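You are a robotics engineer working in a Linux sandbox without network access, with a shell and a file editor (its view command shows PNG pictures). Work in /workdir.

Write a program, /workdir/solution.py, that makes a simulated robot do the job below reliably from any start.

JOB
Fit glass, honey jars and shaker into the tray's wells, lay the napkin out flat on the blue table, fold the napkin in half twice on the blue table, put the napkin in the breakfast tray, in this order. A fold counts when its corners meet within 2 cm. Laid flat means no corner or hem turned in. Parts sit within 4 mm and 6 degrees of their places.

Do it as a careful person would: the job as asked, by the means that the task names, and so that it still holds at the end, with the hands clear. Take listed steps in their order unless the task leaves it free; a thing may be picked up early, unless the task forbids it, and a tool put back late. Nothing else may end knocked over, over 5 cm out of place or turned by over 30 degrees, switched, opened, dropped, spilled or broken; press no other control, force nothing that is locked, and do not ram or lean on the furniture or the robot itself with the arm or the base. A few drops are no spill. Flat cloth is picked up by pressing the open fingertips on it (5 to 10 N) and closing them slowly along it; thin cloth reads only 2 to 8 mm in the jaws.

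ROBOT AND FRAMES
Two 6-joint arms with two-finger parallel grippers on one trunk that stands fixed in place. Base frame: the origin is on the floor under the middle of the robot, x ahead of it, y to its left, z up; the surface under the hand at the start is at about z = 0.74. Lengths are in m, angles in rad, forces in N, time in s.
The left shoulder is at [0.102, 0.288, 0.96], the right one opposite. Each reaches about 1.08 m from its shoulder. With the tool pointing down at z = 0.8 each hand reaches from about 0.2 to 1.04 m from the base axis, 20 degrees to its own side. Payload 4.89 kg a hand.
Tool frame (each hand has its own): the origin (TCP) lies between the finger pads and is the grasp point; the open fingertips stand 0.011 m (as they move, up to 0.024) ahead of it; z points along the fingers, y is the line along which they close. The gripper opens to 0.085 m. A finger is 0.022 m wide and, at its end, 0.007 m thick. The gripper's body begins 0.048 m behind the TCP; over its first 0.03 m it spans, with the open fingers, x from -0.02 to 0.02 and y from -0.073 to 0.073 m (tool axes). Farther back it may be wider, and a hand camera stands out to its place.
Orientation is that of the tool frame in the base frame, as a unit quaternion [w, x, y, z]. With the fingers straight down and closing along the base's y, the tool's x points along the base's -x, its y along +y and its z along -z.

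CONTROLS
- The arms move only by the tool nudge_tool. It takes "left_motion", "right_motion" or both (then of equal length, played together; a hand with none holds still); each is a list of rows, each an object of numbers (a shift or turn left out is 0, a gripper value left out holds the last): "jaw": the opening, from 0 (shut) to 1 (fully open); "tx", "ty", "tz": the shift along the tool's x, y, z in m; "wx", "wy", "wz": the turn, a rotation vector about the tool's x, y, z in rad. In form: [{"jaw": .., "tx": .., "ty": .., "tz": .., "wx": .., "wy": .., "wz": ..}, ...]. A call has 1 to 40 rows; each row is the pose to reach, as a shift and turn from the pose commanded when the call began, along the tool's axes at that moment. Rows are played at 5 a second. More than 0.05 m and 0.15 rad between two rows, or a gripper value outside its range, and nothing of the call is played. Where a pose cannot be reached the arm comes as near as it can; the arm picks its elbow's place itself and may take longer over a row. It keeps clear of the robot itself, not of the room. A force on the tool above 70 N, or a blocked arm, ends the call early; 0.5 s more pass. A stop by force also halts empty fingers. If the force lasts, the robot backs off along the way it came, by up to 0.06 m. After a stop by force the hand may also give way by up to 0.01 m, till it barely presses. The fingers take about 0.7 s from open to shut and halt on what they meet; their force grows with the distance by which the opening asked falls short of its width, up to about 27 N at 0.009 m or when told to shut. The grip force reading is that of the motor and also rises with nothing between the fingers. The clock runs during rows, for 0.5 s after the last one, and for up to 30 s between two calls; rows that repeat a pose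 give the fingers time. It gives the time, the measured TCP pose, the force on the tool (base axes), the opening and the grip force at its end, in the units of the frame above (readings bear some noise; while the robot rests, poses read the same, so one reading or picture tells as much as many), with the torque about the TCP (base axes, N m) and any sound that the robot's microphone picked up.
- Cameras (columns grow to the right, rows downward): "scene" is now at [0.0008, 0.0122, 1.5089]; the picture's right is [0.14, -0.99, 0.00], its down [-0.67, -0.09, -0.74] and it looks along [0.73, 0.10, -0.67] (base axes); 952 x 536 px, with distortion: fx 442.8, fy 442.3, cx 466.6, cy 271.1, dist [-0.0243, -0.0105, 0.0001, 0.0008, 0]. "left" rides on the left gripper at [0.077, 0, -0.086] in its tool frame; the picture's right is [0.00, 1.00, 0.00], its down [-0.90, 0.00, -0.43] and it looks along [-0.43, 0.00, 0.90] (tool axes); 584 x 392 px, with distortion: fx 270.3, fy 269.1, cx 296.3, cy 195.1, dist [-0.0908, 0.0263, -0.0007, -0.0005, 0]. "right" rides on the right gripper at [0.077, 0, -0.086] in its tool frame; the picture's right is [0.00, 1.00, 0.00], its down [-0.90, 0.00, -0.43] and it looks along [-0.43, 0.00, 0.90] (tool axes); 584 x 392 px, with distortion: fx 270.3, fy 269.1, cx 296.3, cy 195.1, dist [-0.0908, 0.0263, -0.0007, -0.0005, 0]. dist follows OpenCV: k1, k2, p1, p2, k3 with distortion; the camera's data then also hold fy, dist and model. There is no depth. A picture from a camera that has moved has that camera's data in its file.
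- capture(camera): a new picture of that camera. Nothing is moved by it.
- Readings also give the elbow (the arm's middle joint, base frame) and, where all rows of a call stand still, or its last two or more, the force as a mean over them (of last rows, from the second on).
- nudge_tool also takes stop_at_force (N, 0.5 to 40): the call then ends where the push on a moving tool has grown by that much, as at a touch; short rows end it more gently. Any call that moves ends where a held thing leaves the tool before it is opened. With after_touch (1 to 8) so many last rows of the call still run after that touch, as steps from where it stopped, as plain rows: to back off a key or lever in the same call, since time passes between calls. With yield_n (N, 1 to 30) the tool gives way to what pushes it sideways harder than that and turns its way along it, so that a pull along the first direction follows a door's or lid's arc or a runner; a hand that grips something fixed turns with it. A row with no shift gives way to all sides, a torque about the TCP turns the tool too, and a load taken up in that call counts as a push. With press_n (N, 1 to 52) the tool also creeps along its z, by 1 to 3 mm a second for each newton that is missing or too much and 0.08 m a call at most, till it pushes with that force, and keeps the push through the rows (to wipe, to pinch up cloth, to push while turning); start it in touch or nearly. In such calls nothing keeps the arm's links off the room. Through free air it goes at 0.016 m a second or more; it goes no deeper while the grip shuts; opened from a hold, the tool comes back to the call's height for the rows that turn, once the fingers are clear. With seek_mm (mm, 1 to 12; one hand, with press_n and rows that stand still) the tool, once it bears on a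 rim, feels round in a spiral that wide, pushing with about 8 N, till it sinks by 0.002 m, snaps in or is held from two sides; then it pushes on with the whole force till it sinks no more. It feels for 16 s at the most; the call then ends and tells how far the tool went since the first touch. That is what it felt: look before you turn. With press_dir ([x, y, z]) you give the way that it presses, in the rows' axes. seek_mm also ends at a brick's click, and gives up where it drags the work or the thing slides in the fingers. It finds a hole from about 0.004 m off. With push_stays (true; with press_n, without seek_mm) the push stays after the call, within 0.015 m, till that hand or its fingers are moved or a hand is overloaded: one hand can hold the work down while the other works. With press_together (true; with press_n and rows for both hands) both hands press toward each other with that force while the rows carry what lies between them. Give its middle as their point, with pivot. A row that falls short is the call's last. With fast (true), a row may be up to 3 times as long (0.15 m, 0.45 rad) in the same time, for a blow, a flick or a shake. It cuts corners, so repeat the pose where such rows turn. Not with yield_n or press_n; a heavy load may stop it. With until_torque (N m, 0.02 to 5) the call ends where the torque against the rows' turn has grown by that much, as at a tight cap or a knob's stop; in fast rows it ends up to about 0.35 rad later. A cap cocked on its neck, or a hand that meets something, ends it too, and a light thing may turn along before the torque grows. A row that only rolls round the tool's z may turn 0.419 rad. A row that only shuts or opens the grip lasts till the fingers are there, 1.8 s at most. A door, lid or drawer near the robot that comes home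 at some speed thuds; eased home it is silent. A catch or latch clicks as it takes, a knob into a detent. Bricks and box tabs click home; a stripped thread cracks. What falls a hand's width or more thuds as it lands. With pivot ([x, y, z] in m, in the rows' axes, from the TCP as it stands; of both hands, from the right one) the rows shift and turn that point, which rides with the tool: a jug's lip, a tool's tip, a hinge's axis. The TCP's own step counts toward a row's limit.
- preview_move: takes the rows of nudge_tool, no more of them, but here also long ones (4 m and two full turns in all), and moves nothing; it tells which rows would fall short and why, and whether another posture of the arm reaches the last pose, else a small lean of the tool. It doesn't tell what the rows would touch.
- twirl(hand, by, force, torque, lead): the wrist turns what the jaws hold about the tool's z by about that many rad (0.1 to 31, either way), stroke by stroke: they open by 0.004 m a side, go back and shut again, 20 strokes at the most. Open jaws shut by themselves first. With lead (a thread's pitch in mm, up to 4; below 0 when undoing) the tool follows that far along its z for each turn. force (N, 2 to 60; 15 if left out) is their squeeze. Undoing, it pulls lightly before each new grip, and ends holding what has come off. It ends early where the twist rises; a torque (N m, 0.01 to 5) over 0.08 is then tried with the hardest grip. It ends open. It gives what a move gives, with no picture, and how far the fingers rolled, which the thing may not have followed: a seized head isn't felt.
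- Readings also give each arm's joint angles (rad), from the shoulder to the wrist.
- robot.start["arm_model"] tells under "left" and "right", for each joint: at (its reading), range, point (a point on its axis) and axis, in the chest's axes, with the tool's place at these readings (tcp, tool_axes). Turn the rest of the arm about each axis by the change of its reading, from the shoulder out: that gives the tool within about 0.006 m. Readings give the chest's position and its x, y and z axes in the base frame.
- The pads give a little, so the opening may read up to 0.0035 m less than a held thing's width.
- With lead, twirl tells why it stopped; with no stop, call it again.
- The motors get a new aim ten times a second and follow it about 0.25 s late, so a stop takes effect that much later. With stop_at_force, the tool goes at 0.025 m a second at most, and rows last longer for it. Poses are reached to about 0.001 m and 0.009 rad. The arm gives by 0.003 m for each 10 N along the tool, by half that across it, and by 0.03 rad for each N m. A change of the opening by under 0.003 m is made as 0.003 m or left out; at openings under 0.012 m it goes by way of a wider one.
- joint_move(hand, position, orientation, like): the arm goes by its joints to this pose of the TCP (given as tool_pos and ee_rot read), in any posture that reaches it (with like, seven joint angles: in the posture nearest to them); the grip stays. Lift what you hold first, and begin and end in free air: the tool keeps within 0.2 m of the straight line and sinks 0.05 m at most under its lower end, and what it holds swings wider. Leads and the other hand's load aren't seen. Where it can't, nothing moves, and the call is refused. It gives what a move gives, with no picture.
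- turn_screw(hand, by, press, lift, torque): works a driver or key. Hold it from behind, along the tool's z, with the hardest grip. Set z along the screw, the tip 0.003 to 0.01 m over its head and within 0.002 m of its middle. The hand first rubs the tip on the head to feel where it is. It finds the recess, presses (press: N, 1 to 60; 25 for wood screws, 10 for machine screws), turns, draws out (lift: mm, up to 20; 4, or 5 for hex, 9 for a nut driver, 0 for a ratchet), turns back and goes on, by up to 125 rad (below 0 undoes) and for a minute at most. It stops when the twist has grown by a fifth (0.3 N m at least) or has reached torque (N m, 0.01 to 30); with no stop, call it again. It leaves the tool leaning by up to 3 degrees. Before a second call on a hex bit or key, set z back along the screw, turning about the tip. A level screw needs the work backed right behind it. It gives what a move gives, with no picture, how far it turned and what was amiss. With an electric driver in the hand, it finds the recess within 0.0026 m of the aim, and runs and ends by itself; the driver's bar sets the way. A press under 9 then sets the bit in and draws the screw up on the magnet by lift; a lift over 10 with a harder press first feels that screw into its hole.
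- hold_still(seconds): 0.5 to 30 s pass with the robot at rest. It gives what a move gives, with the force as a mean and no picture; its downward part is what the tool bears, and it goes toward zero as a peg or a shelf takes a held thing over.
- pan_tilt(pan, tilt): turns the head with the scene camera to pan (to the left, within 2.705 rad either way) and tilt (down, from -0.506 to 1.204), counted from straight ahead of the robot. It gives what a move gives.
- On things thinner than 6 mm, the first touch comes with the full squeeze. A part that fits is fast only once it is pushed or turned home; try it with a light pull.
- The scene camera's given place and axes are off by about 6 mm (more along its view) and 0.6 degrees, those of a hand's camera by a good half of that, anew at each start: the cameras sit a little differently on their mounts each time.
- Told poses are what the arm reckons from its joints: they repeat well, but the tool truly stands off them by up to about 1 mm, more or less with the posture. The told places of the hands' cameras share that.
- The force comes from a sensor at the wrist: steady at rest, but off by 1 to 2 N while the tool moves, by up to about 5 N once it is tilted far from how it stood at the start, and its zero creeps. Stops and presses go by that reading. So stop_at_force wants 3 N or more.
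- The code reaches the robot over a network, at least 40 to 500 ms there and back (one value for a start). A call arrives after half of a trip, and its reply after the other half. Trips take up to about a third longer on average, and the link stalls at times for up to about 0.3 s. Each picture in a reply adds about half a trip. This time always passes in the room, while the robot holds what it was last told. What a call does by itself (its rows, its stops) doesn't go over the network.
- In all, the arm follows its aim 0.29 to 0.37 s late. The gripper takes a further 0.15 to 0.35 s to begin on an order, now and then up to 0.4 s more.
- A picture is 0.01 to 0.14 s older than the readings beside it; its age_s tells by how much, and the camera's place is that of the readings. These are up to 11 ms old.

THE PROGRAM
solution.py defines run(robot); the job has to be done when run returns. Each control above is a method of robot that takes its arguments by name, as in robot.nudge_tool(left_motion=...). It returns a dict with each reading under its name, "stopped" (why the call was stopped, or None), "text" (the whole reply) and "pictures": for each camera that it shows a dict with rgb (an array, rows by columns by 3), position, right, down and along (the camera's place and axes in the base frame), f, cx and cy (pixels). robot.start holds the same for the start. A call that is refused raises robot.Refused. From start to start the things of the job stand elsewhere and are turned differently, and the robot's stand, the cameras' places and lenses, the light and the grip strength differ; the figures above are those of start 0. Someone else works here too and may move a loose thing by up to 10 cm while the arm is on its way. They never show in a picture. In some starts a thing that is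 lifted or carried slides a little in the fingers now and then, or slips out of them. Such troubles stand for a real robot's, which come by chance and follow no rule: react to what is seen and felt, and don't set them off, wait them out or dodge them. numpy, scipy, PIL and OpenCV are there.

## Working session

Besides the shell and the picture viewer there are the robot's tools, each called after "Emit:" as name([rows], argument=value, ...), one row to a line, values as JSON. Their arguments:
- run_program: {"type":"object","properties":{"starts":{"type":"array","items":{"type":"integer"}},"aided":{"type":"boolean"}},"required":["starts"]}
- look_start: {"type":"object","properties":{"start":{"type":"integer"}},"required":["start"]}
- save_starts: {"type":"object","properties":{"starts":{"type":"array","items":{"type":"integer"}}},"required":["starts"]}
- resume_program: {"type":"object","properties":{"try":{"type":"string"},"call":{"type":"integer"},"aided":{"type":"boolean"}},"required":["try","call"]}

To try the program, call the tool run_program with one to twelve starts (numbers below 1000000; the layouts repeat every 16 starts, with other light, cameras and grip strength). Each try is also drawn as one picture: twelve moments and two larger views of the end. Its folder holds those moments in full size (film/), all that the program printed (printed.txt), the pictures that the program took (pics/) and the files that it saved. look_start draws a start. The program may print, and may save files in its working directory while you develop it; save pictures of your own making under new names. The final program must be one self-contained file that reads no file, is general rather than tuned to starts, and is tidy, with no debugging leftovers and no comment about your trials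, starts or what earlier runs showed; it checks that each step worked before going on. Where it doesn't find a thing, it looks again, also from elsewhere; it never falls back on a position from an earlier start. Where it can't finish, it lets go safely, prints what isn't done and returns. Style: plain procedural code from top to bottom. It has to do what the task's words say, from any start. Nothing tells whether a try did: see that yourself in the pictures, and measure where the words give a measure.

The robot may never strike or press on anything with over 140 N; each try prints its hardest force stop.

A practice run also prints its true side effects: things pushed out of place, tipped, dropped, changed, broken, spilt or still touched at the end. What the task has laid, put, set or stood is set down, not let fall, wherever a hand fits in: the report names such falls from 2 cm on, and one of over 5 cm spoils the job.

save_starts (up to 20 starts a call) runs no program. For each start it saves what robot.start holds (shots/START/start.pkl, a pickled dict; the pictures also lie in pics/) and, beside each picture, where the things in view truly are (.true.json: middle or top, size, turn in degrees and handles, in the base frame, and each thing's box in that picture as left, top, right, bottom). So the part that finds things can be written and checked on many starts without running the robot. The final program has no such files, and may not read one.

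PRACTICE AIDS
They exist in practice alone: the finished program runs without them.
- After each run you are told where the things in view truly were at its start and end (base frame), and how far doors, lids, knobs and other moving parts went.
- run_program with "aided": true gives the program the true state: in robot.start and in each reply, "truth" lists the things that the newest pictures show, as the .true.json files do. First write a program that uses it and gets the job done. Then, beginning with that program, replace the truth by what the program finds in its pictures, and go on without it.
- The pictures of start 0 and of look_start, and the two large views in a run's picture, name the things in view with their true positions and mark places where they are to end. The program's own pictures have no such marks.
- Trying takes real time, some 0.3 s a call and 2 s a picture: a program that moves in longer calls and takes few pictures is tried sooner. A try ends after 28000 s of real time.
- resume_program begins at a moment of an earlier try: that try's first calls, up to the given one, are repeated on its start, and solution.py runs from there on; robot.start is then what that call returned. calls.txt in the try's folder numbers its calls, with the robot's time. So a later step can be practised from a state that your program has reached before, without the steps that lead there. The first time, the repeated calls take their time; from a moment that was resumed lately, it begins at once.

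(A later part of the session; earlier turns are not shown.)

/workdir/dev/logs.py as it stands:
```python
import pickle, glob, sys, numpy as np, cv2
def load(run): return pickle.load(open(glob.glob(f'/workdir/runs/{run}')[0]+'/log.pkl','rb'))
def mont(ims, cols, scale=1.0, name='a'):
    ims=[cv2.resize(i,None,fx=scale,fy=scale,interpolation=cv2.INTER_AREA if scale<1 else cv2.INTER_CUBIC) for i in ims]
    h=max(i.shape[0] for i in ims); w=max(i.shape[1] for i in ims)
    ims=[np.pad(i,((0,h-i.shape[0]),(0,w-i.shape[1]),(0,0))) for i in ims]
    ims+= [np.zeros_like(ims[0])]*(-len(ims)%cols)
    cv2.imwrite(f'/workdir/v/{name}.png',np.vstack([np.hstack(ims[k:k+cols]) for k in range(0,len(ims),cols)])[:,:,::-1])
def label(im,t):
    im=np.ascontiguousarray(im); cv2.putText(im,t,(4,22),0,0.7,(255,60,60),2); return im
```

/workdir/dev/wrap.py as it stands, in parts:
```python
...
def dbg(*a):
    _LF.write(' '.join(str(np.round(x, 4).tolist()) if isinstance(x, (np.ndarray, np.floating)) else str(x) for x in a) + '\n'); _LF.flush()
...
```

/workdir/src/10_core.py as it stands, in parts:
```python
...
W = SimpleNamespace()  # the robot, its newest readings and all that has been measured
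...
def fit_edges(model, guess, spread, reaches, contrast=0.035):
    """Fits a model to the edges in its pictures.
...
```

```bash
cd /workdir && cat src/10_core.py
```

```text
"""Sets a breakfast tray: glass, jars and shaker into the wells, then the napkin is spread, folded twice and laid in.

The left hand carries the things and checks each one with its camera. Both hands pinch up the napkin by two corners and
lay it out. For each fold, and for the way to the tray, one end is slid over the table's near edge and gripped there.
"""
from itertools import product
from types import SimpleNamespace

import cv2
import numpy as np
from scipy.ndimage import gaussian_filter1d, map_coordinates, maximum_filter1d
from scipy.optimize import least_squares
from scipy.spatial.transform import Rotation

SIDE = {'left': 1, 'right': -1}
FULL_OPEN = 0.085
UP = np.array([0.0, 0.0, 1.0])

W = SimpleNamespace()  # the robot, its newest readings and all that has been measured


class GiveUp(Exception):
    """A step that cannot be finished."""


# ---------------------------------------------------------------- geometry

def turn(x=0.0, y=0.0, z=0.0):
    return Rotation.from_rotvec([x, y, z]).as_matrix()


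def wrap(angle):
    return (angle + np.pi) % (2 * np.pi) - np.pi


def unit(v):
    return np.asarray(v, float) / (np.linalg.norm(v, axis=-1, keepdims=True) + 1e-12)


def direction(angle):
    return np.stack([np.cos(angle), np.sin(angle)], -1)


def bearing(v):
    return np.arctan2(v[1], v[0])


def above(xy, height):
    """The point or points this high over the table."""
    xy = np.asarray(xy, float)[..., :2]
    return np.concatenate([xy, np.broadcast_to(W.table_z + np.asarray(height), xy.shape[:-1])[..., None]], -1)


def attitude(heading, lean=0.0, bank=0.0):
    """Fingers down, the camera's side toward heading; lean swings the fingers that way, bank to its left."""
    return turn(z=heading) @ turn(bank, -lean) @ np.diag([1.0, -1.0, -1.0])


def attitude_angles(R):
    z, w = Rotation.from_matrix(R @ np.diag([1.0, -1.0, -1.0])).as_quat()[2:]
    heading = 2 * np.arctan2(z, w)
    swing = Rotation.from_matrix(turn(z=-heading) @ R @ np.diag([1.0, -1.0, -1.0])).as_rotvec()
    return np.array([heading, -swing[1], swing[0]])


def arm_posture(hand, p, R):
    """For a tool pose: bearing of the arm's plane, the forearm's far end, and the roll of the last joint."""
    wrist = p - 0.242 * R[:, 2] - W.shoulder[hand]
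    across = max(np.hypot(*wrist[:2]), 0.14)
    plane = bearing(wrist) + SIDE[hand] * np.arcsin(0.134 / across)
    sideways = np.array([-np.sin(plane), np.cos(plane), 0.0])
    link = unit(np.cross(sideways, R[:, 2]))
    forearm_end = W.shoulder[hand] + wrist + 0.1 * link + SIDE[hand] * 0.134 * sideways
    return plane, forearm_end, np.arctan2(np.cross(link, R[:, 0]) @ R[:, 2], link @ R[:, 0])


def stretch(hand, p, R):
    """How near the arm is to its full length: 1 is the limit."""
    return np.linalg.norm(arm_posture(hand, np.asarray(p, float), R)[1] - W.shoulder[hand]) / 0.805


def within_reach(hand, p, R, limit=0.99):
    """The place, drawn toward the shoulder as far as the arm needs it in this attitude."""
    p = np.array(p, float)
    while stretch(hand, p, R) > limit:
        p[:2] -= 0.003 * unit(p[:2] - W.shoulder[hand][:2])
    return p


def way_round(hand):
    """1 if the hand is rolled so that it can head to the left of its arm's plane, -1 if to the right."""
    return 1 if arm_posture(hand, *pose(hand))[2] > 0 else -1


def reachable(hand, p, R):
    """Whether the arm gets there with its forearm high, or else no more than a little beyond the table's side."""
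    _, forearm_end, roll = arm_posture(hand, np.asarray(p, float), R)
    beside = max(forearm_end[1] - W.table[1, 1], W.table[0, 1] - 0.2 - forearm_end[1])
    return stretch(hand, p, R) < 1 and abs(roll) < 2.97 and (beside < 0.06 or forearm_end[2] > W.table_z + 0.33)


# ---------------------------------------------------------------- moving

def pose(hand):
    w, x, y, z = W.now[hand + '_ee_rot']
    return np.array(W.now[hand + '_tool_pos']), Rotation.from_quat([x, y, z, w]).as_matrix()


def width(hand):
    return W.now[hand + '_width']


def play(paths, **options):
    """Plays rows of (position, attitude, opening or None) for each hand; returns why it was stopped, if it was."""
    count, first = len(next(iter(paths.values()))), 0
    while first < count:
        last, motions = min(count, first + 40), {}
        for hand, path in paths.items():
            p0, R0 = path[first - 1][:2] if first else pose(hand)
            motions[hand] = []
            for k in range(first, last):
                p, R, opening = path[k]
                swing = Rotation.from_matrix(R0.T @ R).as_rotvec()
                if np.linalg.norm(swing) > 2.9:
                    last = k
                    break
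                row = dict(zip(('tx', 'ty', 'tz', 'wx', 'wy', 'wz'), map(float, (*(R0.T @ (p - p0)), *swing))))
                if opening is not None:
                    row['jaw'] = float(np.clip(opening / FULL_OPEN, 0, 1))
                motions[hand].append(row)
        W.now.update(W.robot.nudge_tool(**{h + '_motion': m[:last - first] for h, m in motions.items()}, **options))
        if W.now['stopped']:
            return W.now['stopped']
        first = last
        if 'press_n' not in options and any(np.linalg.norm(pose(h)[0] - path[first - 1][0]) > 0.012 for h, path in paths.items()):
            return 'fell short'
    return None


def unwound(hand, p, R):
    """Attitude angles with the heading taken inside the range that the last joint can roll through."""
    angles = attitude_angles(R)
    plane, _, roll = arm_posture(hand, p, R)
    middle = plane + np.pi - roll
    angles[0] = middle + wrap(angles[0] - middle)
    return angles


def rows_between(hand, start, goal, count):
    """Rows from one pose to another, bent toward the shoulder where the arm would be too short on the way."""
    a0, a1, rows = unwound(hand, *start[:2]), unwound(hand, *goal[:2]), []
    limit = max(1.0, stretch(hand, *start[:2]), stretch(hand, *goal[:2])) + 1e-6
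    for t in np.arange(1, count + 1) / count:
        R = attitude(*(a0 + (a1 - a0) * t))
        rows.append((within_reach(hand, start[0] + (goal[0] - start[0]) * t, R, limit), R, goal[2] if len(goal) > 2 else None))
    return rows


def move(step=0.042, stop=None, **routes):
    """Takes each named hand through its list of (position, attitude[, opening]); both keep time with each other."""
    routes = {hand: route if isinstance(route, list) else [route] for hand, route in routes.items()}
    paths, here = {hand: [] for hand in routes}, {hand: pose(hand) for hand in routes}
    for leg in zip(*routes.values()):
        goals, count = dict(zip(routes, leg)), 1
        for hand, goal in goals.items():
            swing = unwound(hand, *goal[:2]) - unwound(hand, *here[hand][:2])
            count = int(np.ceil(max(count, np.linalg.norm(goal[0] - here[hand][0]) / step, np.linalg.norm(swing) / 0.14)))
        for hand, goal in goals.items():
            places = [here[hand][0]] + [row[0] for row in rows_between(hand, here[hand], goal, count)]
            count *= 2 if np.linalg.norm(np.diff(places, axis=0), axis=1).max() > 0.048 else 1
        for hand, goal in goals.items():
            paths[hand] += rows_between(hand, here[hand], goal, count)
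        here = goals
    return play(paths, **({'stop_at_force': stop} if stop else {}))


def roll_over(hand, side):
    """Rolls the hand round, close to the body, if it is to head to the other side of its arm."""
    if way_round(hand) != side:
        p = above([0.55, 0.3 * SIDE[hand]], 0.28)
        plane = arm_posture(hand, p, attitude(0.0))[0]
        move(**{hand: [(p, attitude(plane - 0.8 * side)), (p, attitude(plane + 0.8 * side))]})


def set_jaws(**openings):
    return play({hand: [(*pose(hand), opening)] for hand, opening in openings.items()})


def rise(hands, by):
    return move(**{hand: (pose(hand)[0] + by * UP, pose(hand)[1]) for hand in hands})


# ---------------------------------------------------------------- cameras

def take_picture(camera):
    return prepare(W.robot.capture(camera=camera)['pictures'][camera], camera)


def prepare(picture, camera):
    """Adds the feature images, and for a hand camera the part of the picture that the gripper leaves free."""
    rgb = cv2.GaussianBlur(picture['rgb'].astype(np.float32), (0, 0), 0.8) * W.gain[camera] + 6
    view = SimpleNamespace(
        camera=camera, rgb=rgb, colour=np.log(rgb), light=np.log(rgb.sum(2)), pallor=np.log(rgb.min(2)),
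        warmth=(rgb[..., 0] - rgb[..., 2]) / (rgb[..., 0] + rgb[..., 2]),
        told_at=np.array(picture['position']), told_axes=np.array([picture[k] for k in ('right', 'down', 'along')]).T,
        focal=np.array([picture['f'], picture.get('fy', picture['f'])]), centre=np.array([picture['cx'], picture['cy']]),
        dist=np.array(picture.get('dist', np.zeros(5))), free=np.ones(rgb.shape[:2], np.uint8))
    remount(view, W.mount[camera])
    if camera in SIDE:
        view.tool = pose(camera)
        for box in gripper_boxes(width(camera)):
            corners = np.array(np.meshgrid(*box)).reshape(3, -1).T @ view.tool[1].T + view.tool[0]
            cv2.fillConvexPoly(view.free, cv2.convexHull(project(view, corners).astype(np.int32)), 0)
        view.free = cv2.erode(view.free, np.ones((7, 7), np.uint8))
    return view


def balance_colours(camera):
    """Sets the camera's colour gains so that the blue table always looks the same."""
    W.gain[camera] = np.ones(3, np.float32)
    view = take_picture(camera)
    bluest = view.rgb[view.warmth < min(-0.08, 0.7 * np.percentile(view.warmth, 3))] - 6
    if len(bluest) > 5000:
        gain = np.array([0.48, 0.74, 1.0]) / np.median(bluest, 0)
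        W.gain[camera] = np.clip(gain / gain.mean(), 0.75, 1.33).astype(np.float32)


def fingertip(opening):
    """How far the fingertips stand ahead of the TCP."""
    return np.interp(opening, [0, 0.02, 0.04, 0.06, FULL_OPEN], [0.0245, 0.0245, 0.023, 0.0195, 0.011])


def gripper_boxes(opening):
    """The gripper as boxes of (x, y, z) ranges in the tool frame."""
    tip, half = fingertip(opening), opening / 2
    boxes = [((-0.02, 0.02), (-0.025, 0.025), (-0.07, -0.058))]
    for s in (1, -1):
        boxes += [((-0.011, 0.011), (s * half, s * (half + 0.007)), (tip - 0.039, tip)),
                  ((-0.009, 0.009), (s * half, s * (half + 0.014)), (tip - 0.039, tip - 0.011)),
                  ((-0.014, 0.014), (s * half, s * (half + 0.032)), (tip - 0.056, tip - 0.04)),
                  ((-0.02, 0.02), (s * min(half, 0.032), s * (half + 0.02)), (-0.07, tip - 0.044)),
                  ((-0.014, 0.014), (s * half, s * 0.075), (-0.07, tip - 0.056))]
    return boxes


def remount(view, mount):
    """Applies a correction of the camera's place: a shift and a turn in its own axes."""
    view.at = view.told_at + view.told_axes @ mount[:3]
    view.axes = view.told_axes @ turn(*mount[3:6])
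    return view


def project(view, points):
    local = (np.asarray(points, float) - view.at) @ view.axes
    x, y = np.moveaxis(local[..., :2] / np.maximum(local[..., 2:], 1e-3), -1, 0)
    k1, k2, p1, p2, k3 = view.dist
    r2 = np.minimum(x * x + y * y, 2.5)
    radial = 1 + r2 * (k1 + r2 * (k2 + r2 * k3))
    bent = [x * radial + 2 * p1 * x * y + p2 * (r2 + 2 * x * x), y * radial + p1 * (r2 + 2 * y * y) + 2 * p2 * x * y]
    return np.clip(view.centre + view.focal * np.stack(bent, -1), -5000, 5000)


def sample(image, pixels, outside=0.0):
    return map_coordinates(image, [pixels[..., 1], pixels[..., 0]], order=1, cval=outside)


def grid(low, high, cell):
    return np.stack(np.meshgrid(np.arange(low[0], high[0], cell), np.arange(low[1], high[1], cell), indexing='ij'), -1)


def edge_strength(view, image, pixels, normal):
    """How much the feature grows across each pixel; for a colour image, how much the colour changes."""
    steps = [sample(layer, pixels + 0.7 * normal, np.nan) - sample(layer, pixels - 0.7 * normal, np.nan)
             for layer in np.moveaxis(np.atleast_3d(image), 2, 0)]
    strength = steps[0] if len(steps) == 1 else np.sqrt(np.mean(np.square(steps), 0))
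    return np.nan_to_num(strength) * (sample(view.free, pixels) > 0.99)


def fit_edges(model, guess, spread, reaches, contrast=0.035):
    """Fits a model to the edges in its pictures.

    model(x) lists curves as (view, feature image, points, the same points shifted to where the feature is higher).
    Returns the parameters and, for each curve, how many of its points lie on an edge and how many are in sight.
    """
    guess, spread = np.array(guess, float), np.array(spread, float)
    x = guess.copy()
    for reach in reaches:
        found = []
        for view, image, points, shifted in model(x):
            pixels = project(view, points)
            along = unit(np.gradient(pixels, axis=0))
            normal = np.stack([along[:, 1], -along[:, 0]], -1)
            normal *= np.sign(((project(view, shifted) - pixels) * normal).sum(1))[:, None]
            offsets = np.arange(-reach, reach + 0.01, 0.5)
            line = pixels[:, None] + offsets[:, None] * normal[:, None]
            slope = edge_strength(view, image, line, normal[:, None])
            best = np.clip(slope.argmax(1), 1, len(offsets) - 2)
            before, peak, after = (slope[np.arange(len(best)), best + k] for k in (-1, 0, 1))
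            offset = offsets[best] + 0.25 * np.clip((after - before) / np.maximum(2 * peak - before - after, 1e-6), -2, 2)
            in_sight = sample(view.free, pixels) > 0.99
            found.append((pixels + offset[:, None] * normal, normal, in_sight & (peak > contrast), in_sight))

        def misses(x):
            return [((project(view, points) - edge) * normal).sum(1)[good]
                    for (view, _, points, _), (edge, normal, good, _) in zip(model(x), found)]

        x = least_squares(lambda x: np.concatenate([0.3 * (x - guess) / spread, *misses(x)]), x, x_scale=spread,
                          loss='cauchy', f_scale=max(0.6, reach / 5), max_nfev=8).x
    return x, np.array([(abs(m) < 1.2).sum() for m in misses(x)]), np.array([f[3].sum() for f in found])


def edge_line(view, image, start, end, higher, count=24):
    points = np.linspace(start, end, count)
    return view, image, points, points + 1e-3 * np.asarray(higher)


def edge_ring(view, image, centre, radius, outward, axes=np.eye(3), arc=(0, 2 * np.pi), count=40):
    spokes = direction(np.linspace(*arc, count, endpoint=False)) @ axes[:, :2].T
    return view, image, centre + radius * spokes, centre + (radius + 1e-3 * outward) * spokes


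def calibrate_on_fingers(hand):
    """Finds where the hand's camera really sits from the pale sides of the open finger pads."""
    view = take_picture(hand)
    view.free[:] = 1
    p, R = view.tool
    inner = width(hand) / 2 + 0.0019

    def model(mount):
        remount(view, np.r_[mount, 0, 0, 0])
        curves = []
        for s in (1, -1):
            a, b = s * inner, s * (inner + 0.0051)
            for start, end, higher, count in (((a, 0.004), (a, -0.026), (s, 0), 24), ((b, -0.005), (b, -0.026), (-s, 0), 16),
                                              ((a + s * 0.001, -0.028), (b - s * 0.001, -0.028), (0, 1), 8)):
                ends = p + R @ [0.011, *start], p + R @ [0.011, *end]
                curves.append(edge_line(view, view.light, *ends, R @ [0, *higher], count))
        return curves

    def contrast(mount):
        return sum(sample(view.light, project(view, 2 * shifted - points)).mean()
                   - sample(view.light, project(view, 3 * points - 2 * shifted)).mean()
                   for _, _, points, shifted in model(mount))

    across, along = np.arange(-0.0105, 0.011, 0.0015), np.arange(-0.02, 0.021, 0.002)
    guess = max(product(across, across, along), key=contrast)
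    mount, on_edge, total = fit_edges(model, guess, [0.004] * 3, (4, 2))
    dbg('fingers', hand, mount, on_edge, total)
    if (on_edge.reshape(2, -1).sum(1) > 0.55 * total.reshape(2, -1).sum(1)).all():
        W.mount[hand] = np.r_[mount, 0, 0, 0]
```

```bash
cd /workdir && cat dev/fingers.py && cat dev/final.py && cat dev/mk.sh && cat dev/off.py
```

```text
exec(open('/workdir/dev/off.py').read())
import pickle, os
from multiprocessing import Pool
def job(d):
    global dbg,take_picture
    out=[]; L=pickle.load(open(d+'/log.pkl','rb'))
    for i,e in enumerate(L[:6]):
        if not e['tag'].startswith('calibrate_on_fingers'): continue
        v=restore(e); got=[]; dbg=lambda *a:got.append(a); take_picture=lambda h:v
        t=time.time(); calibrate_on_fingers(e['camera']); t=time.time()-t
        _,h,m,on,tot=got[0]; out.append((d[-11:],h,m,L[i+1]['state']['mount'][h][:3],on.reshape(2,-1).sum(1),t))
    return out
seen={}
for d in sorted(glob.glob('/workdir/runs/0[3-7]*')):
    if os.path.exists(d+'/log.pkl'): seen[d.split('_')[-1]]=d
with Pool(2) as P: R=sum(P.map(job,sorted(seen.values())),[])
print(len(R),'time',np.mean([r[5] for r in R]),'min on',sorted(int(r[4].min()) for r in R)[:10],'of 48; range',np.min([r[2] for r in R],0).round(4),np.max([r[2] for r in R],0).round(4))
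for r in R:
    if np.linalg.norm(r[2]-r[3])>0.0005 or r[4].min()<33: print(r[0],r[1],r[2].round(4),r[3].round(4),r[4])
import glob,re,ast,builtins,collections
out=[]
for f in sorted(glob.glob('/workdir/src/*.py')):
    for l in open(f):
        t=l.strip()
        if t.startswith(('dbg(','gaps(','W.response',"print('items'","print('flat'")): continue
        out.append(l)
s=''.join(out); open('/workdir/solution.py','w').write(s)
tree=ast.parse(s)
loads=collections.Counter(n.id for n in ast.walk(tree) if isinstance(n,ast.Name) and isinstance(n.ctx,ast.Load))
defined=set()
for n in ast.walk(tree):
    if isinstance(n,(ast.FunctionDef,ast.ClassDef)): defined.add(n.name)
    elif isinstance(n,ast.Name) and isinstance(n.ctx,ast.Store): defined.add(n.id)
    elif isinstance(n,ast.arg): defined.add(n.arg)
    elif isinstance(n,ast.alias): defined.add(n.asname or n.name)
    elif isinstance(n,ast.ExceptHandler) and n.name: defined.add(n.name)
print('unused',[d for d in defined if not loads[d] and d not in('_','run')])
print('undefined',[d for d in loads if d not in defined and not hasattr(builtins,d)])
for fn in [n for n in ast.walk(tree) if isinstance(n,ast.FunctionDef)]:
    st={n.id for n in ast.walk(fn) if isinstance(n,ast.Name) and isinstance(n.ctx,ast.Store)}|{a.arg for a in fn.args.args}
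    ld={n.id for n in ast.walk(fn) if isinstance(n,ast.Name) and isinstance(n.ctx,ast.Load)}
    if st-ld-{'_'}: print(fn.name,'unused locals',st-ld-{'_'})
at=collections.defaultdict(set)
for n in ast.walk(tree):
    if isinstance(n,ast.Attribute) and isinstance(n.value,ast.Name) and n.value.id=='W': at[n.attr].add(type(n.ctx).__name__)
print('W odd',{k:v for k,v in at.items() if len(v)<2})
print(len(out),'lines; longest',max(map(len,out)), 'over 130:',sum(len(l)>131 for l in out))
#!/bin/bash
cd /workdir; cat src/*.py dev/wrap.py "$@" > solution.py; python3 -c "import ast;ast.parse(open('solution.py').read())"; date
import glob, sys, time
sys.path.insert(0,'/workdir/dev')
from logs import *
for f in sorted(glob.glob('/workdir/src/[1-8]*.py')): exec(open(f).read())
def restore(e, **over):
    vars(W).update(e['state']); vars(W).update(over); W.now=e['now']
    return prepare(e['pic'], e['camera'])
NAMES={'juice glass': 'glass', 'honey jar': 'honey jar', 'salt shaker': 'shaker'}
def items_of(e): return [(NAMES[t['name']], np.array(t['centre'][:2]), t['foot_top_z'][0], t['tilt']) for t in e['truth'] if t['name'] in NAMES]
def topview(v, low, high, cell=0.001, z=0.0, ticks=0.02):
    cells=grid(low,high,cell); px=project(v,above(cells,z))
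    im=np.stack([sample(v.rgb[...,k]*(0.4+0.6*v.free),px) for k in range(3)],-1)
    im=np.ascontiguousarray(np.clip(im*230/np.percentile(im,99.5),0,255).astype(np.uint8)[::-1,::-1])
    to=lambda p:(int(round((high[1]-p[1])/cell)),int(round((high[0]-p[0])/cell)))
    if ticks:
        for x in np.arange(np.ceil(low[0]/ticks)*ticks,high[0],ticks): cv2.putText(im,'%.2f'%x,(0,to((x,0))[1]+3),0,0.35,(255,255,255),1); cv2.line(im,(30,to((x,0))[1]),(40,to((x,0))[1]),(255,255,255))
        for y in np.arange(np.ceil(low[1]/ticks/2)*ticks*2,high[1],2*ticks): cv2.putText(im,'%.2f'%y,(to((0,y))[0]-12,10),0,0.35,(255,255,255),1); cv2.line(im,(to((0,y))[0],12),(to((0,y))[0],20),(255,255,255))
    return im,to
def napkin_of(e): return [t for t in e['truth'] if t['name']=='napkin'][0]
def dbg(*a): print(*a)
```

```bash
cd /workdir && python3 - <<'E'
s=open('src/10_core.py').read()
a=s.index("    across, along = np.arange(-0.0105")
s=s[:a]+'''    across = np.arange(-0.009, 0.0091, 0.0015)
    guesses = [max(product(across, across, [along]), key=contrast) for along in np.arange(-0.018, 0.0181, 0.003)]
    mount, on_edge, total = max((fit_edges(model, guess, [0.004] * 3, (4, 2, 2)) for guess in guesses), key=lambda f: f[1].sum())
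    dbg('fingers', hand, mount, on_edge, total)
    if (on_edge.reshape(2, -1).sum(1) > 0.55 * total.reshape(2, -1).sum(1)).all():
        W.mount[hand] = np.r_[mount, 0, 0, 0]
'''
open('src/10_core.py','w').write(s)
E
time OMP_NUM_THREADS=1 python3 dev/fingers.py
```

```text
128 time 2.003137268126011 min on [28, 31, 32, 33, 37, 37, 38, 38, 40, 40] of 48; range [-0.0048 -0.0035 -0.0133] [0.0049 0.0056 0.0077]
/037_start1 left [-0.0023 -0.001  -0.0012] [-0.0023 -0.0014 -0.0003] [47 40]
037_start12 left [0.     0.0023 0.0006] [0.     0.0017 0.0017] [48 40]
041_start19 left [ 0.0042 -0.0025 -0.0006] [ 0.0042 -0.0027 -0.0001] [40 48]
041_start21 right [ 0.0013 -0.0008 -0.0063] [ 0.0013 -0.001  -0.0058] [46 40]
041_start24 left [ 0.0031  0.0019 -0.0048] [ 0.0031  0.0014 -0.0037] [48 40]
041_start24 right [-0.0026  0.0007 -0.0018] [-0.0026  0.0004 -0.0012] [48 48]
051_start30 right [-0.0011  0.0008 -0.0054] [-0.001   0.0003 -0.0043] [40 48]
051_start32 left [ 0.0013 -0.0017 -0.0101] [ 0.0013 -0.002  -0.0096] [48 48]
064_start51 right [ 0.0026 -0.001  -0.0037] [ 0.0026 -0.0015 -0.0025] [48 48]
064_start53 left [0.002  0.0028 0.0006] [ 0.002   0.0033 -0.0004] [31 42]
064_start54 left [-0.0001  0.0016 -0.0001] [0. 0. 0.] [48 48]
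064_start54 right [-0.0028  0.0004 -0.0021] [-0.0028  0.0001 -0.0017] [48 48]
064_start58 right [ 0.0012  0.001  -0.0102] [ 0.0012  0.0007 -0.0096] [48 48]
067_start61 right [-0.001   0.0032 -0.0029] [-0.001   0.0029 -0.0023] [40 48]
067_start62 right [-0.0023  0.0038 -0.0112] [-0.0023  0.0032 -0.0098] [48 40]
067_start67 right [ 0.0019 -0.0019 -0.0034] [ 0.0019 -0.0022 -0.0027] [40 48]
068_start71 left [0.0005 0.0014 0.001 ] [0.0005 0.0007 0.0023] [48 48]
068_start72 left [ 0.0007  0.0043 -0.0025] [0.0007 0.0029 0.0004] [48 48]
068_start74 right [ 0.0037 -0.0018  0.0026] [ 0.0037 -0.0018  0.0026] [47 28]
069_start88 left [0.001  0.0027 0.0047] [0.001  0.0023 0.0054] [48 40]
070_start82 left [ 0.0022  0.0015 -0.0056] [ 0.0022  0.0011 -0.0048] [40 32]
070_start93 left [-0.0021  0.0028 -0.0021] [-0.0021  0.0026 -0.0016] [48 40]
070_start98 left [-0.0026 -0.0006 -0.0133] [ 0.0018  0.0013 -0.0028] [48 48]
070_start98 right [ 0.0024 -0.0015  0.0058] [ 0.0024 -0.0028  0.0086] [48 48]
070_start99 right [ 0.0013 -0.0008 -0.0046] [ 0.0013 -0.0011 -0.0041] [48 44]
real	2m17.209s
user	4m17.813s
sys	0m2.541s
```

```bash
cd /workdir && cat src/30_items.py src/20_tray.py
```

```text
# ---------------------------------------------------------------- glass, jars and shaker

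# radius, height, and the height at which the thing is held
SHAPE = {'glass': (0.029, 0.085, 0.064), 'honey jar': (0.021, 0.06, 0.05), 'shaker': (0.015, 0.067, 0.052)}
# the round edge of the top: radius, upper and lower height
TOP_EDGE = {'glass': (0.0295, 0.085, 0.085), 'honey jar': (0.0198, 0.06, 0.056), 'shaker': (0.015, 0.059, 0.054)}
# how clearly that edge has to show in each sort of picture
LEAST_RESPONSE = {'wide': {'glass': 0.045, 'honey jar': 0.125, 'shaker': 0.075},
                  'above': {'glass': 0.07, 'honey jar': 0.16, 'shaker': 0.11},
                  'close': {'glass': 0.045, 'honey jar': 0.09, 'shaker': 0.15},
                  'held': {'glass': 0.015, 'honey jar': 0.048, 'shaker': 0.085}}


def well_place(k):
    return tray_point(W.tray, WELL_ROW, WELLS[k][1])


def waiting_place(k):
    """A place on the tray's open floor, in front of the well."""
    return tray_point(W.tray, WELL_ROW - 0.078, np.clip(WELLS[k][1], -0.07, 0.07))


def likeness(view, kind, cells):
    """For each table cell, how much the picture looks like this kind of thing standing there."""
    radius, height, _ = SHAPE[kind]
    spokes = direction(np.arange(12) * np.pi / 6)
    facing = unit(view.at[:2] - cells) @ spokes.T

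    def ring(image, r, heights):
        pixels = project(view, above(cells[:, None] + r * spokes, heights))
        return np.where(sample(view.free, pixels) > 0.99, sample(image, pixels), np.nan)

    def share(values, part, unseen):
        return np.quantile(np.nan_to_num(values, nan=unseen), part, axis=1)

    if kind == 'honey jar':
        images = view.light, abs(view.warmth)
        lid = [share(np.c_[ring(image, 0.006, height), ring(image, 0.015, height)], 0.8, 9) for image in images]
        round_it = [share(ring(image, radius + 0.005, height - 0.016 * (facing > 0)), 0.35, 0) for image in images]
        return round_it[0] - lid[0] + 2 * round_it[1] - 3 * lid[1]
    pale_top = height if kind == 'glass' else 0.8 * height
    inside = np.concatenate([ring(view.pallor, 0.7 * radius, part * pale_top) for part in (0.3, 0.6, 0.9)], 1)
    round_it = ring(view.pallor, radius + 0.005, height * np.clip(0.5 - 2 * facing, 0, 1))
    tint = np.maximum(abs(share(ring(view.warmth, 0.5 * radius, 0.7 * height), 0.5, 9)) - (0.3 if kind == 'glass' else 0.12), 0)
    return share(inside, 0.25, 0) - share(round_it, 0.65, 9) - 4 * tint


def top_response(view, kind, feet, axes):
    """How clearly the picture shows the round edge of the top, and the shaker's holes, for each of these feet."""
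    radius, upper, lower = TOP_EDGE[kind]
    spokes = direction(np.arange(36) * np.pi / 18) @ axes[:, :2].T
    shows_side = spokes @ (view.at - feet.mean(0)) > radius
    points = feet[:, None] + radius * spokes + np.where(shows_side, lower, upper)[:, None] * axes[:, 2]
    pixels = project(view, points)
    inward = unit(project(view, points - 0.001 * spokes) - pixels)
    strength = edge_strength(view, view.pallor if kind == 'glass' else view.colour, pixels, inward)
    response = np.sqrt(np.maximum(strength, 0)).mean(1) ** 2
    if kind != 'shaker':
        return response
    tops = feet[:, None] + SHAPE[kind][1] * axes[:, 2]
    cap = [sample(view.light, project(view, tops + r * spokes)) for r in (0.0052, 0.003, 0.0074)]
    depth = np.minimum(np.minimum(cap[1], cap[2]), np.roll(cap[0], 3, 1)) - cap[0]
    return 0.3 * response + np.median(depth.reshape(-1, 6, 6), 1).max(1)


def fit_thing(view, sort, kind, foot, sideways, heights=(0.0,), axes=np.eye(3)):
    """The foot of a thing, searched round a guess; None if its top is not seen there."""
    cell = 0.0008
    for _ in range(3):
        shifts = np.arange(-sideways, sideways + 1e-6, cell)
        feet = foot + np.stack(np.meshgrid(shifts, shifts, heights), -1).reshape(-1, 3) @ axes.T
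        response = top_response(view, kind, feet, axes)
        foot, sideways, cell = feet[response.argmax()], 1.2 * cell, 0.4 * cell
        heights = np.arange(-3, 4) * 2 * cell if len(heights) > 1 else heights
    W.response = response.max()
    return foot if response.max() > LEAST_RESPONSE[sort][kind] else None


def blank_out(view, kind, foot):
    """Marks the part of the picture that a known thing covers as unseen."""
    rim = foot[:2] + SHAPE[kind][0] * direction(np.arange(16) * np.pi / 8)
    outline = project(view, np.r_[above(rim, 0.0), above(rim, SHAPE[kind][1] + 0.004)])
    cv2.fillConvexPoly(view.free, cv2.convexHull(outline.astype(np.int32)), 0)


def is_look_alike(view, kind, foot):
    """Whether a find is one that a closer look has ruled out, or a lid that is only the dark of a well."""
    sight = foot + SHAPE[kind][1] * UP - view.at
    behind = view.at[:2] + sight[:2] * (W.table_z + WELL_TOP - view.at[2]) / sight[2]
    return (any(np.linalg.norm(foot[:2] - place[:2]) < 0.012 for place in W.vacant)
            or kind == 'honey jar' and any(np.linalg.norm(behind - well_place(k)) < 0.015 for k in range(len(WELLS))))


def spot_things(view, kinds, least_likeness):
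    """Up to one standing thing for each of the kinds, as (kind, foot); those in the wells are left out."""
    cells = grid(*W.table, 0.004).reshape(-1, 2)
    cells = cells[sample(view.free, project(view, above(cells, 0.06))) > 0]
    for k in W.filled:
        blank_out(view, WELLS[k][0], well_place(k))
    found = []
    for kind in ('honey jar', 'glass', 'shaker'):
        score, wanted = likeness(view, kind, cells), len(found) + kinds.count(kind)
        while len(found) < wanted and score.max() > least_likeness:
            xy = cells[score.argmax()]
            score[np.linalg.norm(cells - xy, axis=1) < 0.03] = -1
            foot = above(xy, TRAY_FLOOR * (abs(in_tray_axes(xy)) < TRAY_SIZE / 2).all())
            foot = fit_thing(view, 'wide', kind, foot, 0.018 if kind == 'shaker' else 0.008)
            if foot is not None and not is_look_alike(view, kind, foot):
                found.append((kind, foot))
                blank_out(view, kind, foot)
    return found


def survey(kind, attempt, least_likeness):
    """Looks for the things that are still out of their wells, from further places as long as some are missing."""
    kinds = [WELLS[k][0] for k in range(len(WELLS)) if k not in W.filled]
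    spots = [W.table[0, 0], tray_point(W.tray, 0.0, -0.26)[1]] + np.array([[0.14, 0], [0.24, -0.08], [0.05, 0.02]])
    W.loose = []
    for spot in np.roll([*spots, tray_point(W.tray, 0.0, -0.02)], attempt, 0):
        view = view_from('left', spot, 0.33)
        for new, foot in spot_things(view, kinds, least_likeness):
            if all(np.linalg.norm(foot[:2] - known[:2]) > 0.025 for _, known in W.loose):
                W.loose.append((new, foot))
        if all([found for found, _ in W.loose].count(k) >= kinds.count(k) for k in kinds):
            break
    feet = [foot for found, foot in W.loose if found == kind]
    return min(feet, default=None, key=lambda foot: np.linalg.norm(foot[:2] - W.tray[:2]))


def standing_things(but):
    """What stands on the table or in a well, apart from the thing at that place, as (xy, radius, top)."""
    things = [(foot[:2], *SHAPE[kind][:2]) for kind, foot in W.loose if np.linalg.norm(foot[:2] - but[:2]) > 0.025]
    return things + [(well_place(k), SHAPE[WELLS[k][0]][0], SHAPE[WELLS[k][0]][1] + TRAY_FLOOR) for k in W.filled]


def tray_wall(near):
    """The part of the tray's right wall that is near a place, as a row of thin standing things."""
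    half = (TRAY_SIZE - TRAY_WALL) / 2
    posts = [tray_point(W.tray, along, -half[1]) for along in np.arange(-half[0], half[0], TRAY_WALL)]
    return [(xy, TRAY_WALL / 2, TRAY_RIM) for xy in posts if np.linalg.norm(xy - near[:2]) < 0.07]


def gripper_points(opening):
    return np.array([point for box in gripper_boxes(opening) for point in product(*(np.linspace(*span, 4) for span in box))])


def room_for(points, things):
    """The least distance between the points and the standing things."""
    return min([np.maximum(np.linalg.norm(points[..., :2] - xy, axis=-1) - radius, points[..., 2] - W.table_z - top).min()
                for xy, radius, top in things], default=1.0)


def best_heading(p, lean, opening, things, side):
    """The heading of the left hand at p, on one side of its arm, that leaves the fingers most room, and that room."""
    body, options = gripper_points(opening), []
    for heading in np.arange(-2.0, 2.0, 0.1):
        R = attitude(heading, lean)
        aside = side * (heading - arm_posture('left', p, R)[0])
        if aside > 0.2 and reachable('left', p, R) and reachable('left', p + 0.05 * UP, R):
            options.append((min(room_for(body @ R.T + p, things), 0.011) - 0.002 * aside, heading))
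    return max(options, default=(-1.0, 0.0))


def plan_grip(kind, foot, well):
    """The side that the hand heads to, one lean for both ends of the way, and the headings at the thing and at the well."""
    radius, _, held_at = SHAPE[kind]
    things, plans = standing_things(foot), []
    for side in (-1, 1):
        for lean in (0.4, 0.47, 0.55, 0.65, 0.75, 0.9, 1.05, 1.2):
            room_here, here = best_heading(foot + held_at * UP, lean, 2 * radius + 0.018, things + tray_wall(foot), side)
            room_there, there = best_heading(above(well_place(well), held_at + TRAY_FLOOR), lean, 2 * radius + 0.005, things, side)
            plans.append((min(room_here, room_there) - 0.006 * lean + 0.001 * side * way_round('left'), side, lean, here, there))
    if max(plans)[0] < -0.5:
        raise GiveUp(f'the {kind} or its well is out of reach')
    return max(plans)[1:]


def arm_sweep(start, end):
    """The turn of the left arm about its shoulder that takes its hand from one place to the other."""
    return turn(z=bearing(end[:2] - W.shoulder['left'][:2]) - bearing(start[:2] - W.shoulder['left'][:2]))


def carrying_way(kind, start, end, R):
    """The foot's way as two lists of points: low over the table to the tray's side, and from there over its rim."""
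    radius, _, held_at = SHAPE[kind]
    things, rim = standing_things(start), TRAY_RIM + 0.016
    if (abs(in_tray_axes(start)) < TRAY_SIZE / 2).all():
        height = rim if in_tray_axes(start)[0] > WELL_ROW - 0.03 else TRAY_FLOOR + 0.01
        return [], [above(start, height), above(end, height)]
    foot_ring = np.c_[radius * direction(np.arange(16) * np.pi / 8), np.zeros(16)]
    body = np.r_[gripper_points(2 * radius) @ R.T + held_at * UP, foot_ring]
    wanted = min(0.012, room_for(body + above(start, 0.009), things) - 0.001)

    def clear(way):
        return all(room_for(point + body @ arm_sweep(start, point).T, things) > wanted
                   for a, b in zip(way, way[1:]) for point in np.linspace(a, b, 14))

    def length(way):
        return np.linalg.norm(way[0] - start[:2]) + np.linalg.norm(way[1] - way[0]) + 2 * np.linalg.norm(end - way[1])

    gates = [tray_point(W.tray, along, -TRAY_SIZE[1] / 2 - radius - 0.015) for along in np.arange(-0.1, 0.05, 0.024)]
    gates = [gate for gate in gates if clear([above(gate, 0.009), above(gate, rim), above(end, rim)])]
    vias = start[:2] + grid((-0.15, -0.09), (0.1, 0.13), 0.03).reshape(-1, 2)
    ways = [(via, gate) for via in vias for gate in gates
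            if on_table(via, 0.04) and via[0] < max(start[0], gate[0]) + 0.001 and in_tray_axes(via)[1] < in_tray_axes(gate)[1]]
    for via, gate in sorted(ways, key=length):
        low = [above(xy, 0.009) for xy in (start, via, gate)]
        if clear(low):
            return low, [above(gate, rim), above(end, rim)]
    height = next(h for h in np.arange(rim, 0.2, 0.008) if h > 0.11 or clear([above(start, h), above(end, h)]))
    return [], [above(start, height), above(end, height)]


def holds(kind):
    return abs(width('left') - 2 * SHAPE[kind][0] + 0.001) < 0.005


def grasp_thing(kind, foot, R):
    """Takes hold of a standing thing; returns its foot, axes and look in the tool frame, or None if it is no longer there."""
    radius, _, held_at = SHAPE[kind]
    move(left=(above(foot, 0.135), R, 2 * radius + 0.018))
    surveyed, foot = foot, fit_thing(take_picture('left'), 'above', kind, foot, 0.018)
    if foot is not None:
        if move(left=(foot + (held_at + 0.04) * UP, R)) or move(left=(foot + held_at * UP, R), stop=6):
            return None
        foot = fit_thing(take_picture('left'), 'close', kind, foot, 0.006)
    if foot is None:
        W.vacant.append(surveyed)
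        return None
    if np.linalg.norm(foot[:2] - pose('left')[0][:2]) > 0.0015:
        move(left=(foot + held_at * UP, R))
    set_jaws(left=0.0)
    foot = fit_thing(take_picture('left'), 'held', kind, foot, 0.004)
    if foot is None or not holds(kind):
        return None
    p, R = pose('left')
    return SimpleNamespace(foot=R.T @ (foot - p) * [1, 0, 1], axes=R.T, seen=R.T @ (foot - p))


def foot_in_hand(grip):
    return pose('left')[0] + pose('left')[1] @ grip.foot


def grip_kept(kind, grip, view):
    """Whether the thing is still where it was taken: it has neither slid in the fingers nor left them."""
    p, R = pose('left')
    foot = fit_thing(view, 'held', kind, p + R @ grip.seen, 0.005, axes=R @ grip.axes)
    dbg('edge kept', kind, None if foot is None else foot - p - R @ grip.seen, W.response)
    return holds(kind) and foot is not None and np.linalg.norm(foot - p - R @ grip.seen) < 0.0028


def bring_foot(grip, place, R):
    """Moves the held thing's foot to a place, and takes out what the first move leaves over."""
    for _ in range(2):
        if np.linalg.norm(foot_in_hand(grip) - place) > 0.0005 and move(left=(place - R @ grip.foot, R)):
            return False
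    return True


def lower_foot(grip, height):
    """Lowers the held thing until it touches; returns the height of its foot."""
    p, R = pose('left')
    move(left=(p + (W.table_z + height - 0.006 - foot_in_hand(grip)[2]) * UP, R), step=0.003, stop=5)
    return foot_in_hand(grip)[2] - W.table_z


def let_go(kind):
    set_jaws(left=max(2 * SHAPE[kind][0], width('left')) + 0.005)
    move(left=(above(pose('left')[0], 0.14), pose('left')[1]))


def carry_to_tray(kind, well, grip, R):
    """Carries the thing to the open floor before its well, where its attitude is R; returns whether the grip held."""
    foot, start = foot_in_hand(grip), pose('left')[1]
    low, high = carrying_way(kind, foot, waiting_place(well), start)
    legs = [[(point, arm_sweep(foot, point) @ start) for point in low],
            [(high[0], arm_sweep(foot, high[0]) @ start), (high[1], R)]]
    for leg in filter(None, legs):
        stopped = move(step=0.026, left=[(point - held @ grip.foot, held) for point, held in leg])
        view = take_picture('left')
        if stopped or not grip_kept(kind, grip, view):
            return False
    tray = fit_tray(view, W.tray, 0.63)
    dbg('tray fit', tray)
    if tray is not None:
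        W.tray = tray
    return tray is not None


def insert_thing(kind, well, grip, R):
    """Puts the held thing into its well; returns whether it went in. If not, it is brought back over the open floor."""
    def cross_to(place, height):
        move(step=0.026, left=[(above(xy, height) - R @ grip.foot, R) for xy in (foot_in_hand(grip), place)])

    cross_to(well_place(well), WELL_TOP + 0.012)
    if bring_foot(grip, above(well_place(well), WELL_TOP + 0.006), R) and grip_kept(kind, grip, take_picture('left')):
        if lower_foot(grip, TRAY_FLOOR) > TRAY_FLOOR + 0.007 and holds(kind):
            play({'left': [(*pose('left'), None)] * 2}, press_n=8, seek_mm=6, press_dir=list(map(float, -pose('left')[1][2])))
            lower_foot(grip, TRAY_FLOOR)
        if foot_in_hand(grip)[2] - W.table_z < TRAY_FLOOR + 0.007:
            return True
    if holds(kind):
        cross_to(waiting_place(well), WELL_TOP + 0.032)
    return False


def sits_in_well(view, well):
    kind, place = WELLS[well][0], above(well_place(well), TRAY_FLOOR)
    foot = fit_thing(view, 'close', kind, place, 0.006, np.arange(-0.004, 0.021, 0.004))
    return (foot is not None and np.linalg.norm(foot[:2] - place[:2]) < 0.004 and abs(foot[2] - place[2]) < 0.009
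            and likeness(view, kind, foot[None, :2])[0] > 0)


def fit_into_well(well):
    kind, missing, W.vacant = WELLS[well][0], False, []
    for attempt in range(10):
        farthest = max(np.linalg.norm(well_place(k) - W.shoulder['left'][:2]) for k in range(well, len(WELLS)))
        if farthest > 1.02:
            shift_tray(1.005 - farthest)
            continue
        foot = survey(kind, attempt, 0.05 if missing else 0.15)
        missing = foot is None
        if missing:
            W.vacant = []
            continue
        side, lean, here, there = plan_grip(kind, foot, well)
        roll_over('left', side)
        move(left=(above(foot, 0.19), attitude(here, lean)))
        grip, inserted = grasp_thing(kind, foot, attitude(here, lean)), False
        if grip is not None:
            on_flat = in_tray_axes(foot)[0] < WELL_ROW - 0.03 or in_tray_axes(foot)[1] < -TRAY_SIZE[1] / 2
            R = attitude(there, lean)
            inserted = carry_to_tray(kind, well, grip, R) and on_flat and insert_thing(kind, well, grip, R)
            if not inserted and holds(kind):
                lower_foot(grip, 0.0)
        let_go(kind)
        if not (inserted and sits_in_well(take_picture('left'), well)):
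            find_tray()
            if grip is None or not sits_in_well(view_from('left', well_place(well) - [0.03, 0.0], 0.22), well):
                continue
        W.filled.append(well)
        return
    raise GiveUp(f'the {kind} is not in its well')


# ---------------------------------------------------------------- table and tray

TRAY_SIZE, TRAY_RIM, TRAY_WALL, TRAY_FLOOR = np.array([0.332, 0.26]), 0.03, 0.008, 0.006
WELL_ROW, WELL_TOP = 0.12, 0.0235
WELLS = (('glass', -0.0862, 0.029), ('honey jar', -0.0191, 0.022), ('honey jar', 0.042, 0.022), ('shaker', 0.097, 0.016))


def is_blue(view):
    return (view.warmth < -0.12) & (view.rgb[..., 2] > 1.08 * view.rgb[..., 1])


def is_yellow(view):
    red, green, blue = np.moveaxis(view.rgb, 2, 0)
    return (green > 1.75 * blue) & (red > 0.92 * green) & (green > 0.66 * red)


def seen_from_above(view, image, cells, height=0.0):
    """The image as a map over the given table cells, 0 where the camera does not see."""
    return sample(image.astype(np.float32) * view.free, project(view, above(cells, height)))


def patches(view, mask, cells, height=0.0):
    """The table cells that the mask covers, without specks."""
    covered = seen_from_above(view, mask, cells, height) > 0.5
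    return cv2.morphologyEx(covered.astype(np.uint8), cv2.MORPH_OPEN, np.ones((3, 3)))


def find_table(view):
    """Near and far corner of the blue table top."""
    cells = grid((0.35, -0.9), (1.5, 1.0), 0.005)
    blue = patches(view, is_blue(view) & (view.warmth < -0.22), cells)
    count, labels, stats, _ = cv2.connectedComponentsWithStats(blue)
    if count < 2 or stats[1:, 4].max() < 4000:
        return None
    top = labels == 1 + stats[1:, 4].argmax()
    xs, ys = cells[top.sum(1) > 50, 0, 0], cells[0, top.sum(0) > 16, 1]
    return np.array([[xs[0], ys[0]], [xs[-1], ys[-1]]])


def on_table(xy, margin=0.0):
    return ((xy[..., :2] > W.table[0] + margin) & (xy[..., :2] < W.table[1] - margin)).all(-1)


def spot_tray(view):
    """Rough (x, y, turn) of the tray: the rectangle that holds most wood and has most blue round it."""
    cells = grid(W.table[0] - 0.05, W.table[1] + 0.05, 0.005)
    wood = seen_from_above(view, (view.warmth > 0.05) & ~is_yellow(view), cells, 0.025) * on_table(cells, -0.02)
    evidence = (wood - seen_from_above(view, is_blue(view), cells, 0.025)).astype(np.float32)
    offsets, best = grid((-0.25, -0.25), (0.251, 0.251), 0.005), (0.0, None)
    for yaw in np.radians(np.arange(-45, 46, 2.5)):
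        beyond = (abs(offsets @ turn(z=yaw)[:2, :2]) - TRAY_SIZE / 2).max(-1)
        score = cv2.filter2D(evidence, -1, (beyond < 0) - 1.0 * ((beyond > 0) & (beyond < 0.02)), borderType=cv2.BORDER_CONSTANT)
        if score.max() > best[0]:
            best = score.max(), np.r_[cells.reshape(-1, 2)[score.argmax()], yaw]
    return best[1] if best[0] * 0.005 ** 2 > 0.4 * TRAY_SIZE.prod() else None


def tray_point(tray, along, across):
    return tray[:2] + turn(z=tray[2])[:2, :2] @ [along, across]


def in_tray_axes(xy):
    return (xy[..., :2] - W.tray[:2]) @ turn(z=W.tray[2])[:2, :2]


def tray_curves(view, tray, wells):
    """The tray's outline and the rims of the given wells."""
    curves, axes = [], turn(z=tray[2])
    for k, s in ((0, 1), (0, -1), (1, 1), (1, -1)):
        outward, half = s * axes[:, k], 0.45 * TRAY_SIZE[1 - k] * axes[:, 1 - k]
        middle = above(tray[:2], 0.0) + outward * TRAY_SIZE[k] / 2
        middle[2] += TRAY_RIM * ((view.told_at - middle) @ outward < 0)
        curves.append(edge_line(view, view.warmth, middle - half, middle + half, -outward, 32))
    for k in wells:
        curves.append(edge_ring(view, view.light, above(tray_point(tray, WELL_ROW, WELLS[k][1]), WELL_TOP), WELLS[k][2], 1))
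    return curves


def fit_tray(view, guess, least_share):
    """The tray's (x, y, turn) to a fraction of a millimetre, or None if too little of it is seen near the guess."""
    empty = [k for k in range(len(WELLS)) if k not in W.filled]
    tray, on_edge, in_sight = fit_edges(lambda x: tray_curves(view, x, empty), guess, [0.02, 0.02, 0.1], (8, 4, 2))
    ends, sides, wells = on_edge[:2].sum(), on_edge[2:4].sum(), on_edge[4:].sum()
    return tray if ends + wells >= 20 and sides + wells >= 25 and on_edge.sum() > least_share * in_sight.sum() else None


def viewpoint(hand, xy, height, lean=0.6, heading=None):
    """The tool pose that has the hand's camera this high over xy, or as near as the arm reaches."""
    if heading is None:
        plane = arm_posture(hand, above(xy, height), attitude(bearing(xy - W.shoulder[hand][:2]), lean))[0]
        heading = plane + 0.3 * way_round(hand)
    R = attitude(heading, lean)
    return within_reach(hand, above(xy, height) - R @ [0.077, 0, -0.086], R), R, FULL_OPEN


def view_from(hand, *place, **how):
    move(**{hand: viewpoint(hand, *place, **how)})
    return take_picture(hand)


def find_tray():
    """Looks for the tray with the head, then measures it with the left hand's camera."""
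    for attempt in range(3):
        rough = spot_tray(take_picture('scene'))
        centre = rough[:2] if rough is not None else W.table.mean(0) + [0, 0.3 - 0.2 * attempt]
        view = view_from('left', centre + [-0.03 - 0.03 * attempt, 0.0], 0.34 + 0.02 * attempt)
        rough = spot_tray(view)
        tray = None if rough is None else fit_tray(view, rough, 0.5)
        if tray is not None:
            W.tray = tray
            return view
    raise GiveUp('the tray was not found')


def calibrate_on_tray():
    """Finds the left camera's tilt on its mount, and the table's height, from views of the tray from different sides."""
    pads = np.array([0.0, 0.028, 0.095])

    def mount(tilt):
        return np.r_[W.mount['left'][:3] + pads - turn(*tilt) @ pads, tilt]

    def model(x):
        W.table_z = x[6]
        return [curve for view in views for curve in tray_curves(remount(view, mount(x[:3])), x[3:6], range(len(WELLS)))]

    for _ in range(3):
        rough = spot_tray(take_picture('scene'))
        centre = rough[:2] if rough is not None else W.table.mean(0)
        views = [view_from('left', centre + [-0.15, 0.0], 0.33, lean=0.0, heading=np.pi + 0.3), find_tray()]
        views.append(view_from('left', tray_point(W.tray, 0.07, 0.0), 0.2))
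        guess = np.r_[0, 0, 0, W.tray, W.table_z]
        x, on_edge, in_sight = fit_edges(model, guess, [0.004] * 3 + [0.02, 0.02, 0.1, 0.005], (8, 4, 2, 2))
        if (on_edge.reshape(len(views), -1).sum(1) > 0.5 * in_sight.reshape(len(views), -1).sum(1)).all():
            W.mount['left'], W.tray, W.table_z = mount(x[:3]), x[3:6], x[6]
            return
        W.table_z = guess[6]
    raise GiveUp('the tray could not be measured')


def shift_tray(by):
    """Draws the tray toward the robot, or pushes it back, with the open fingertips against its near wall."""
    way, before = np.sign(by), W.tray[0]
    touch = (TRAY_WALL - TRAY_SIZE[0]) / 2 - way * (TRAY_WALL / 2 + 0.011)

    def station(along, height):
        return (*tips_at(tray_point(W.tray, touch + along, 0.0), height, attitude(np.pi + W.tray[2]), FULL_OPEN), FULL_OPEN)

    clear = -0.012 * way
    if not (move(left=[station(clear, 0.16), station(clear, 0.05)]) or move(left=station(clear, 0.017), stop=6)):
        move(left=station(by, 0.017), step=0.005, stop=25)
        move(left=(pose('left')[0] - [0.008 * way, 0, 0], pose('left')[1]))
    rise(['left'], 0.15)
    find_tray()
    W.tray_drawn += before - W.tray[0]
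```

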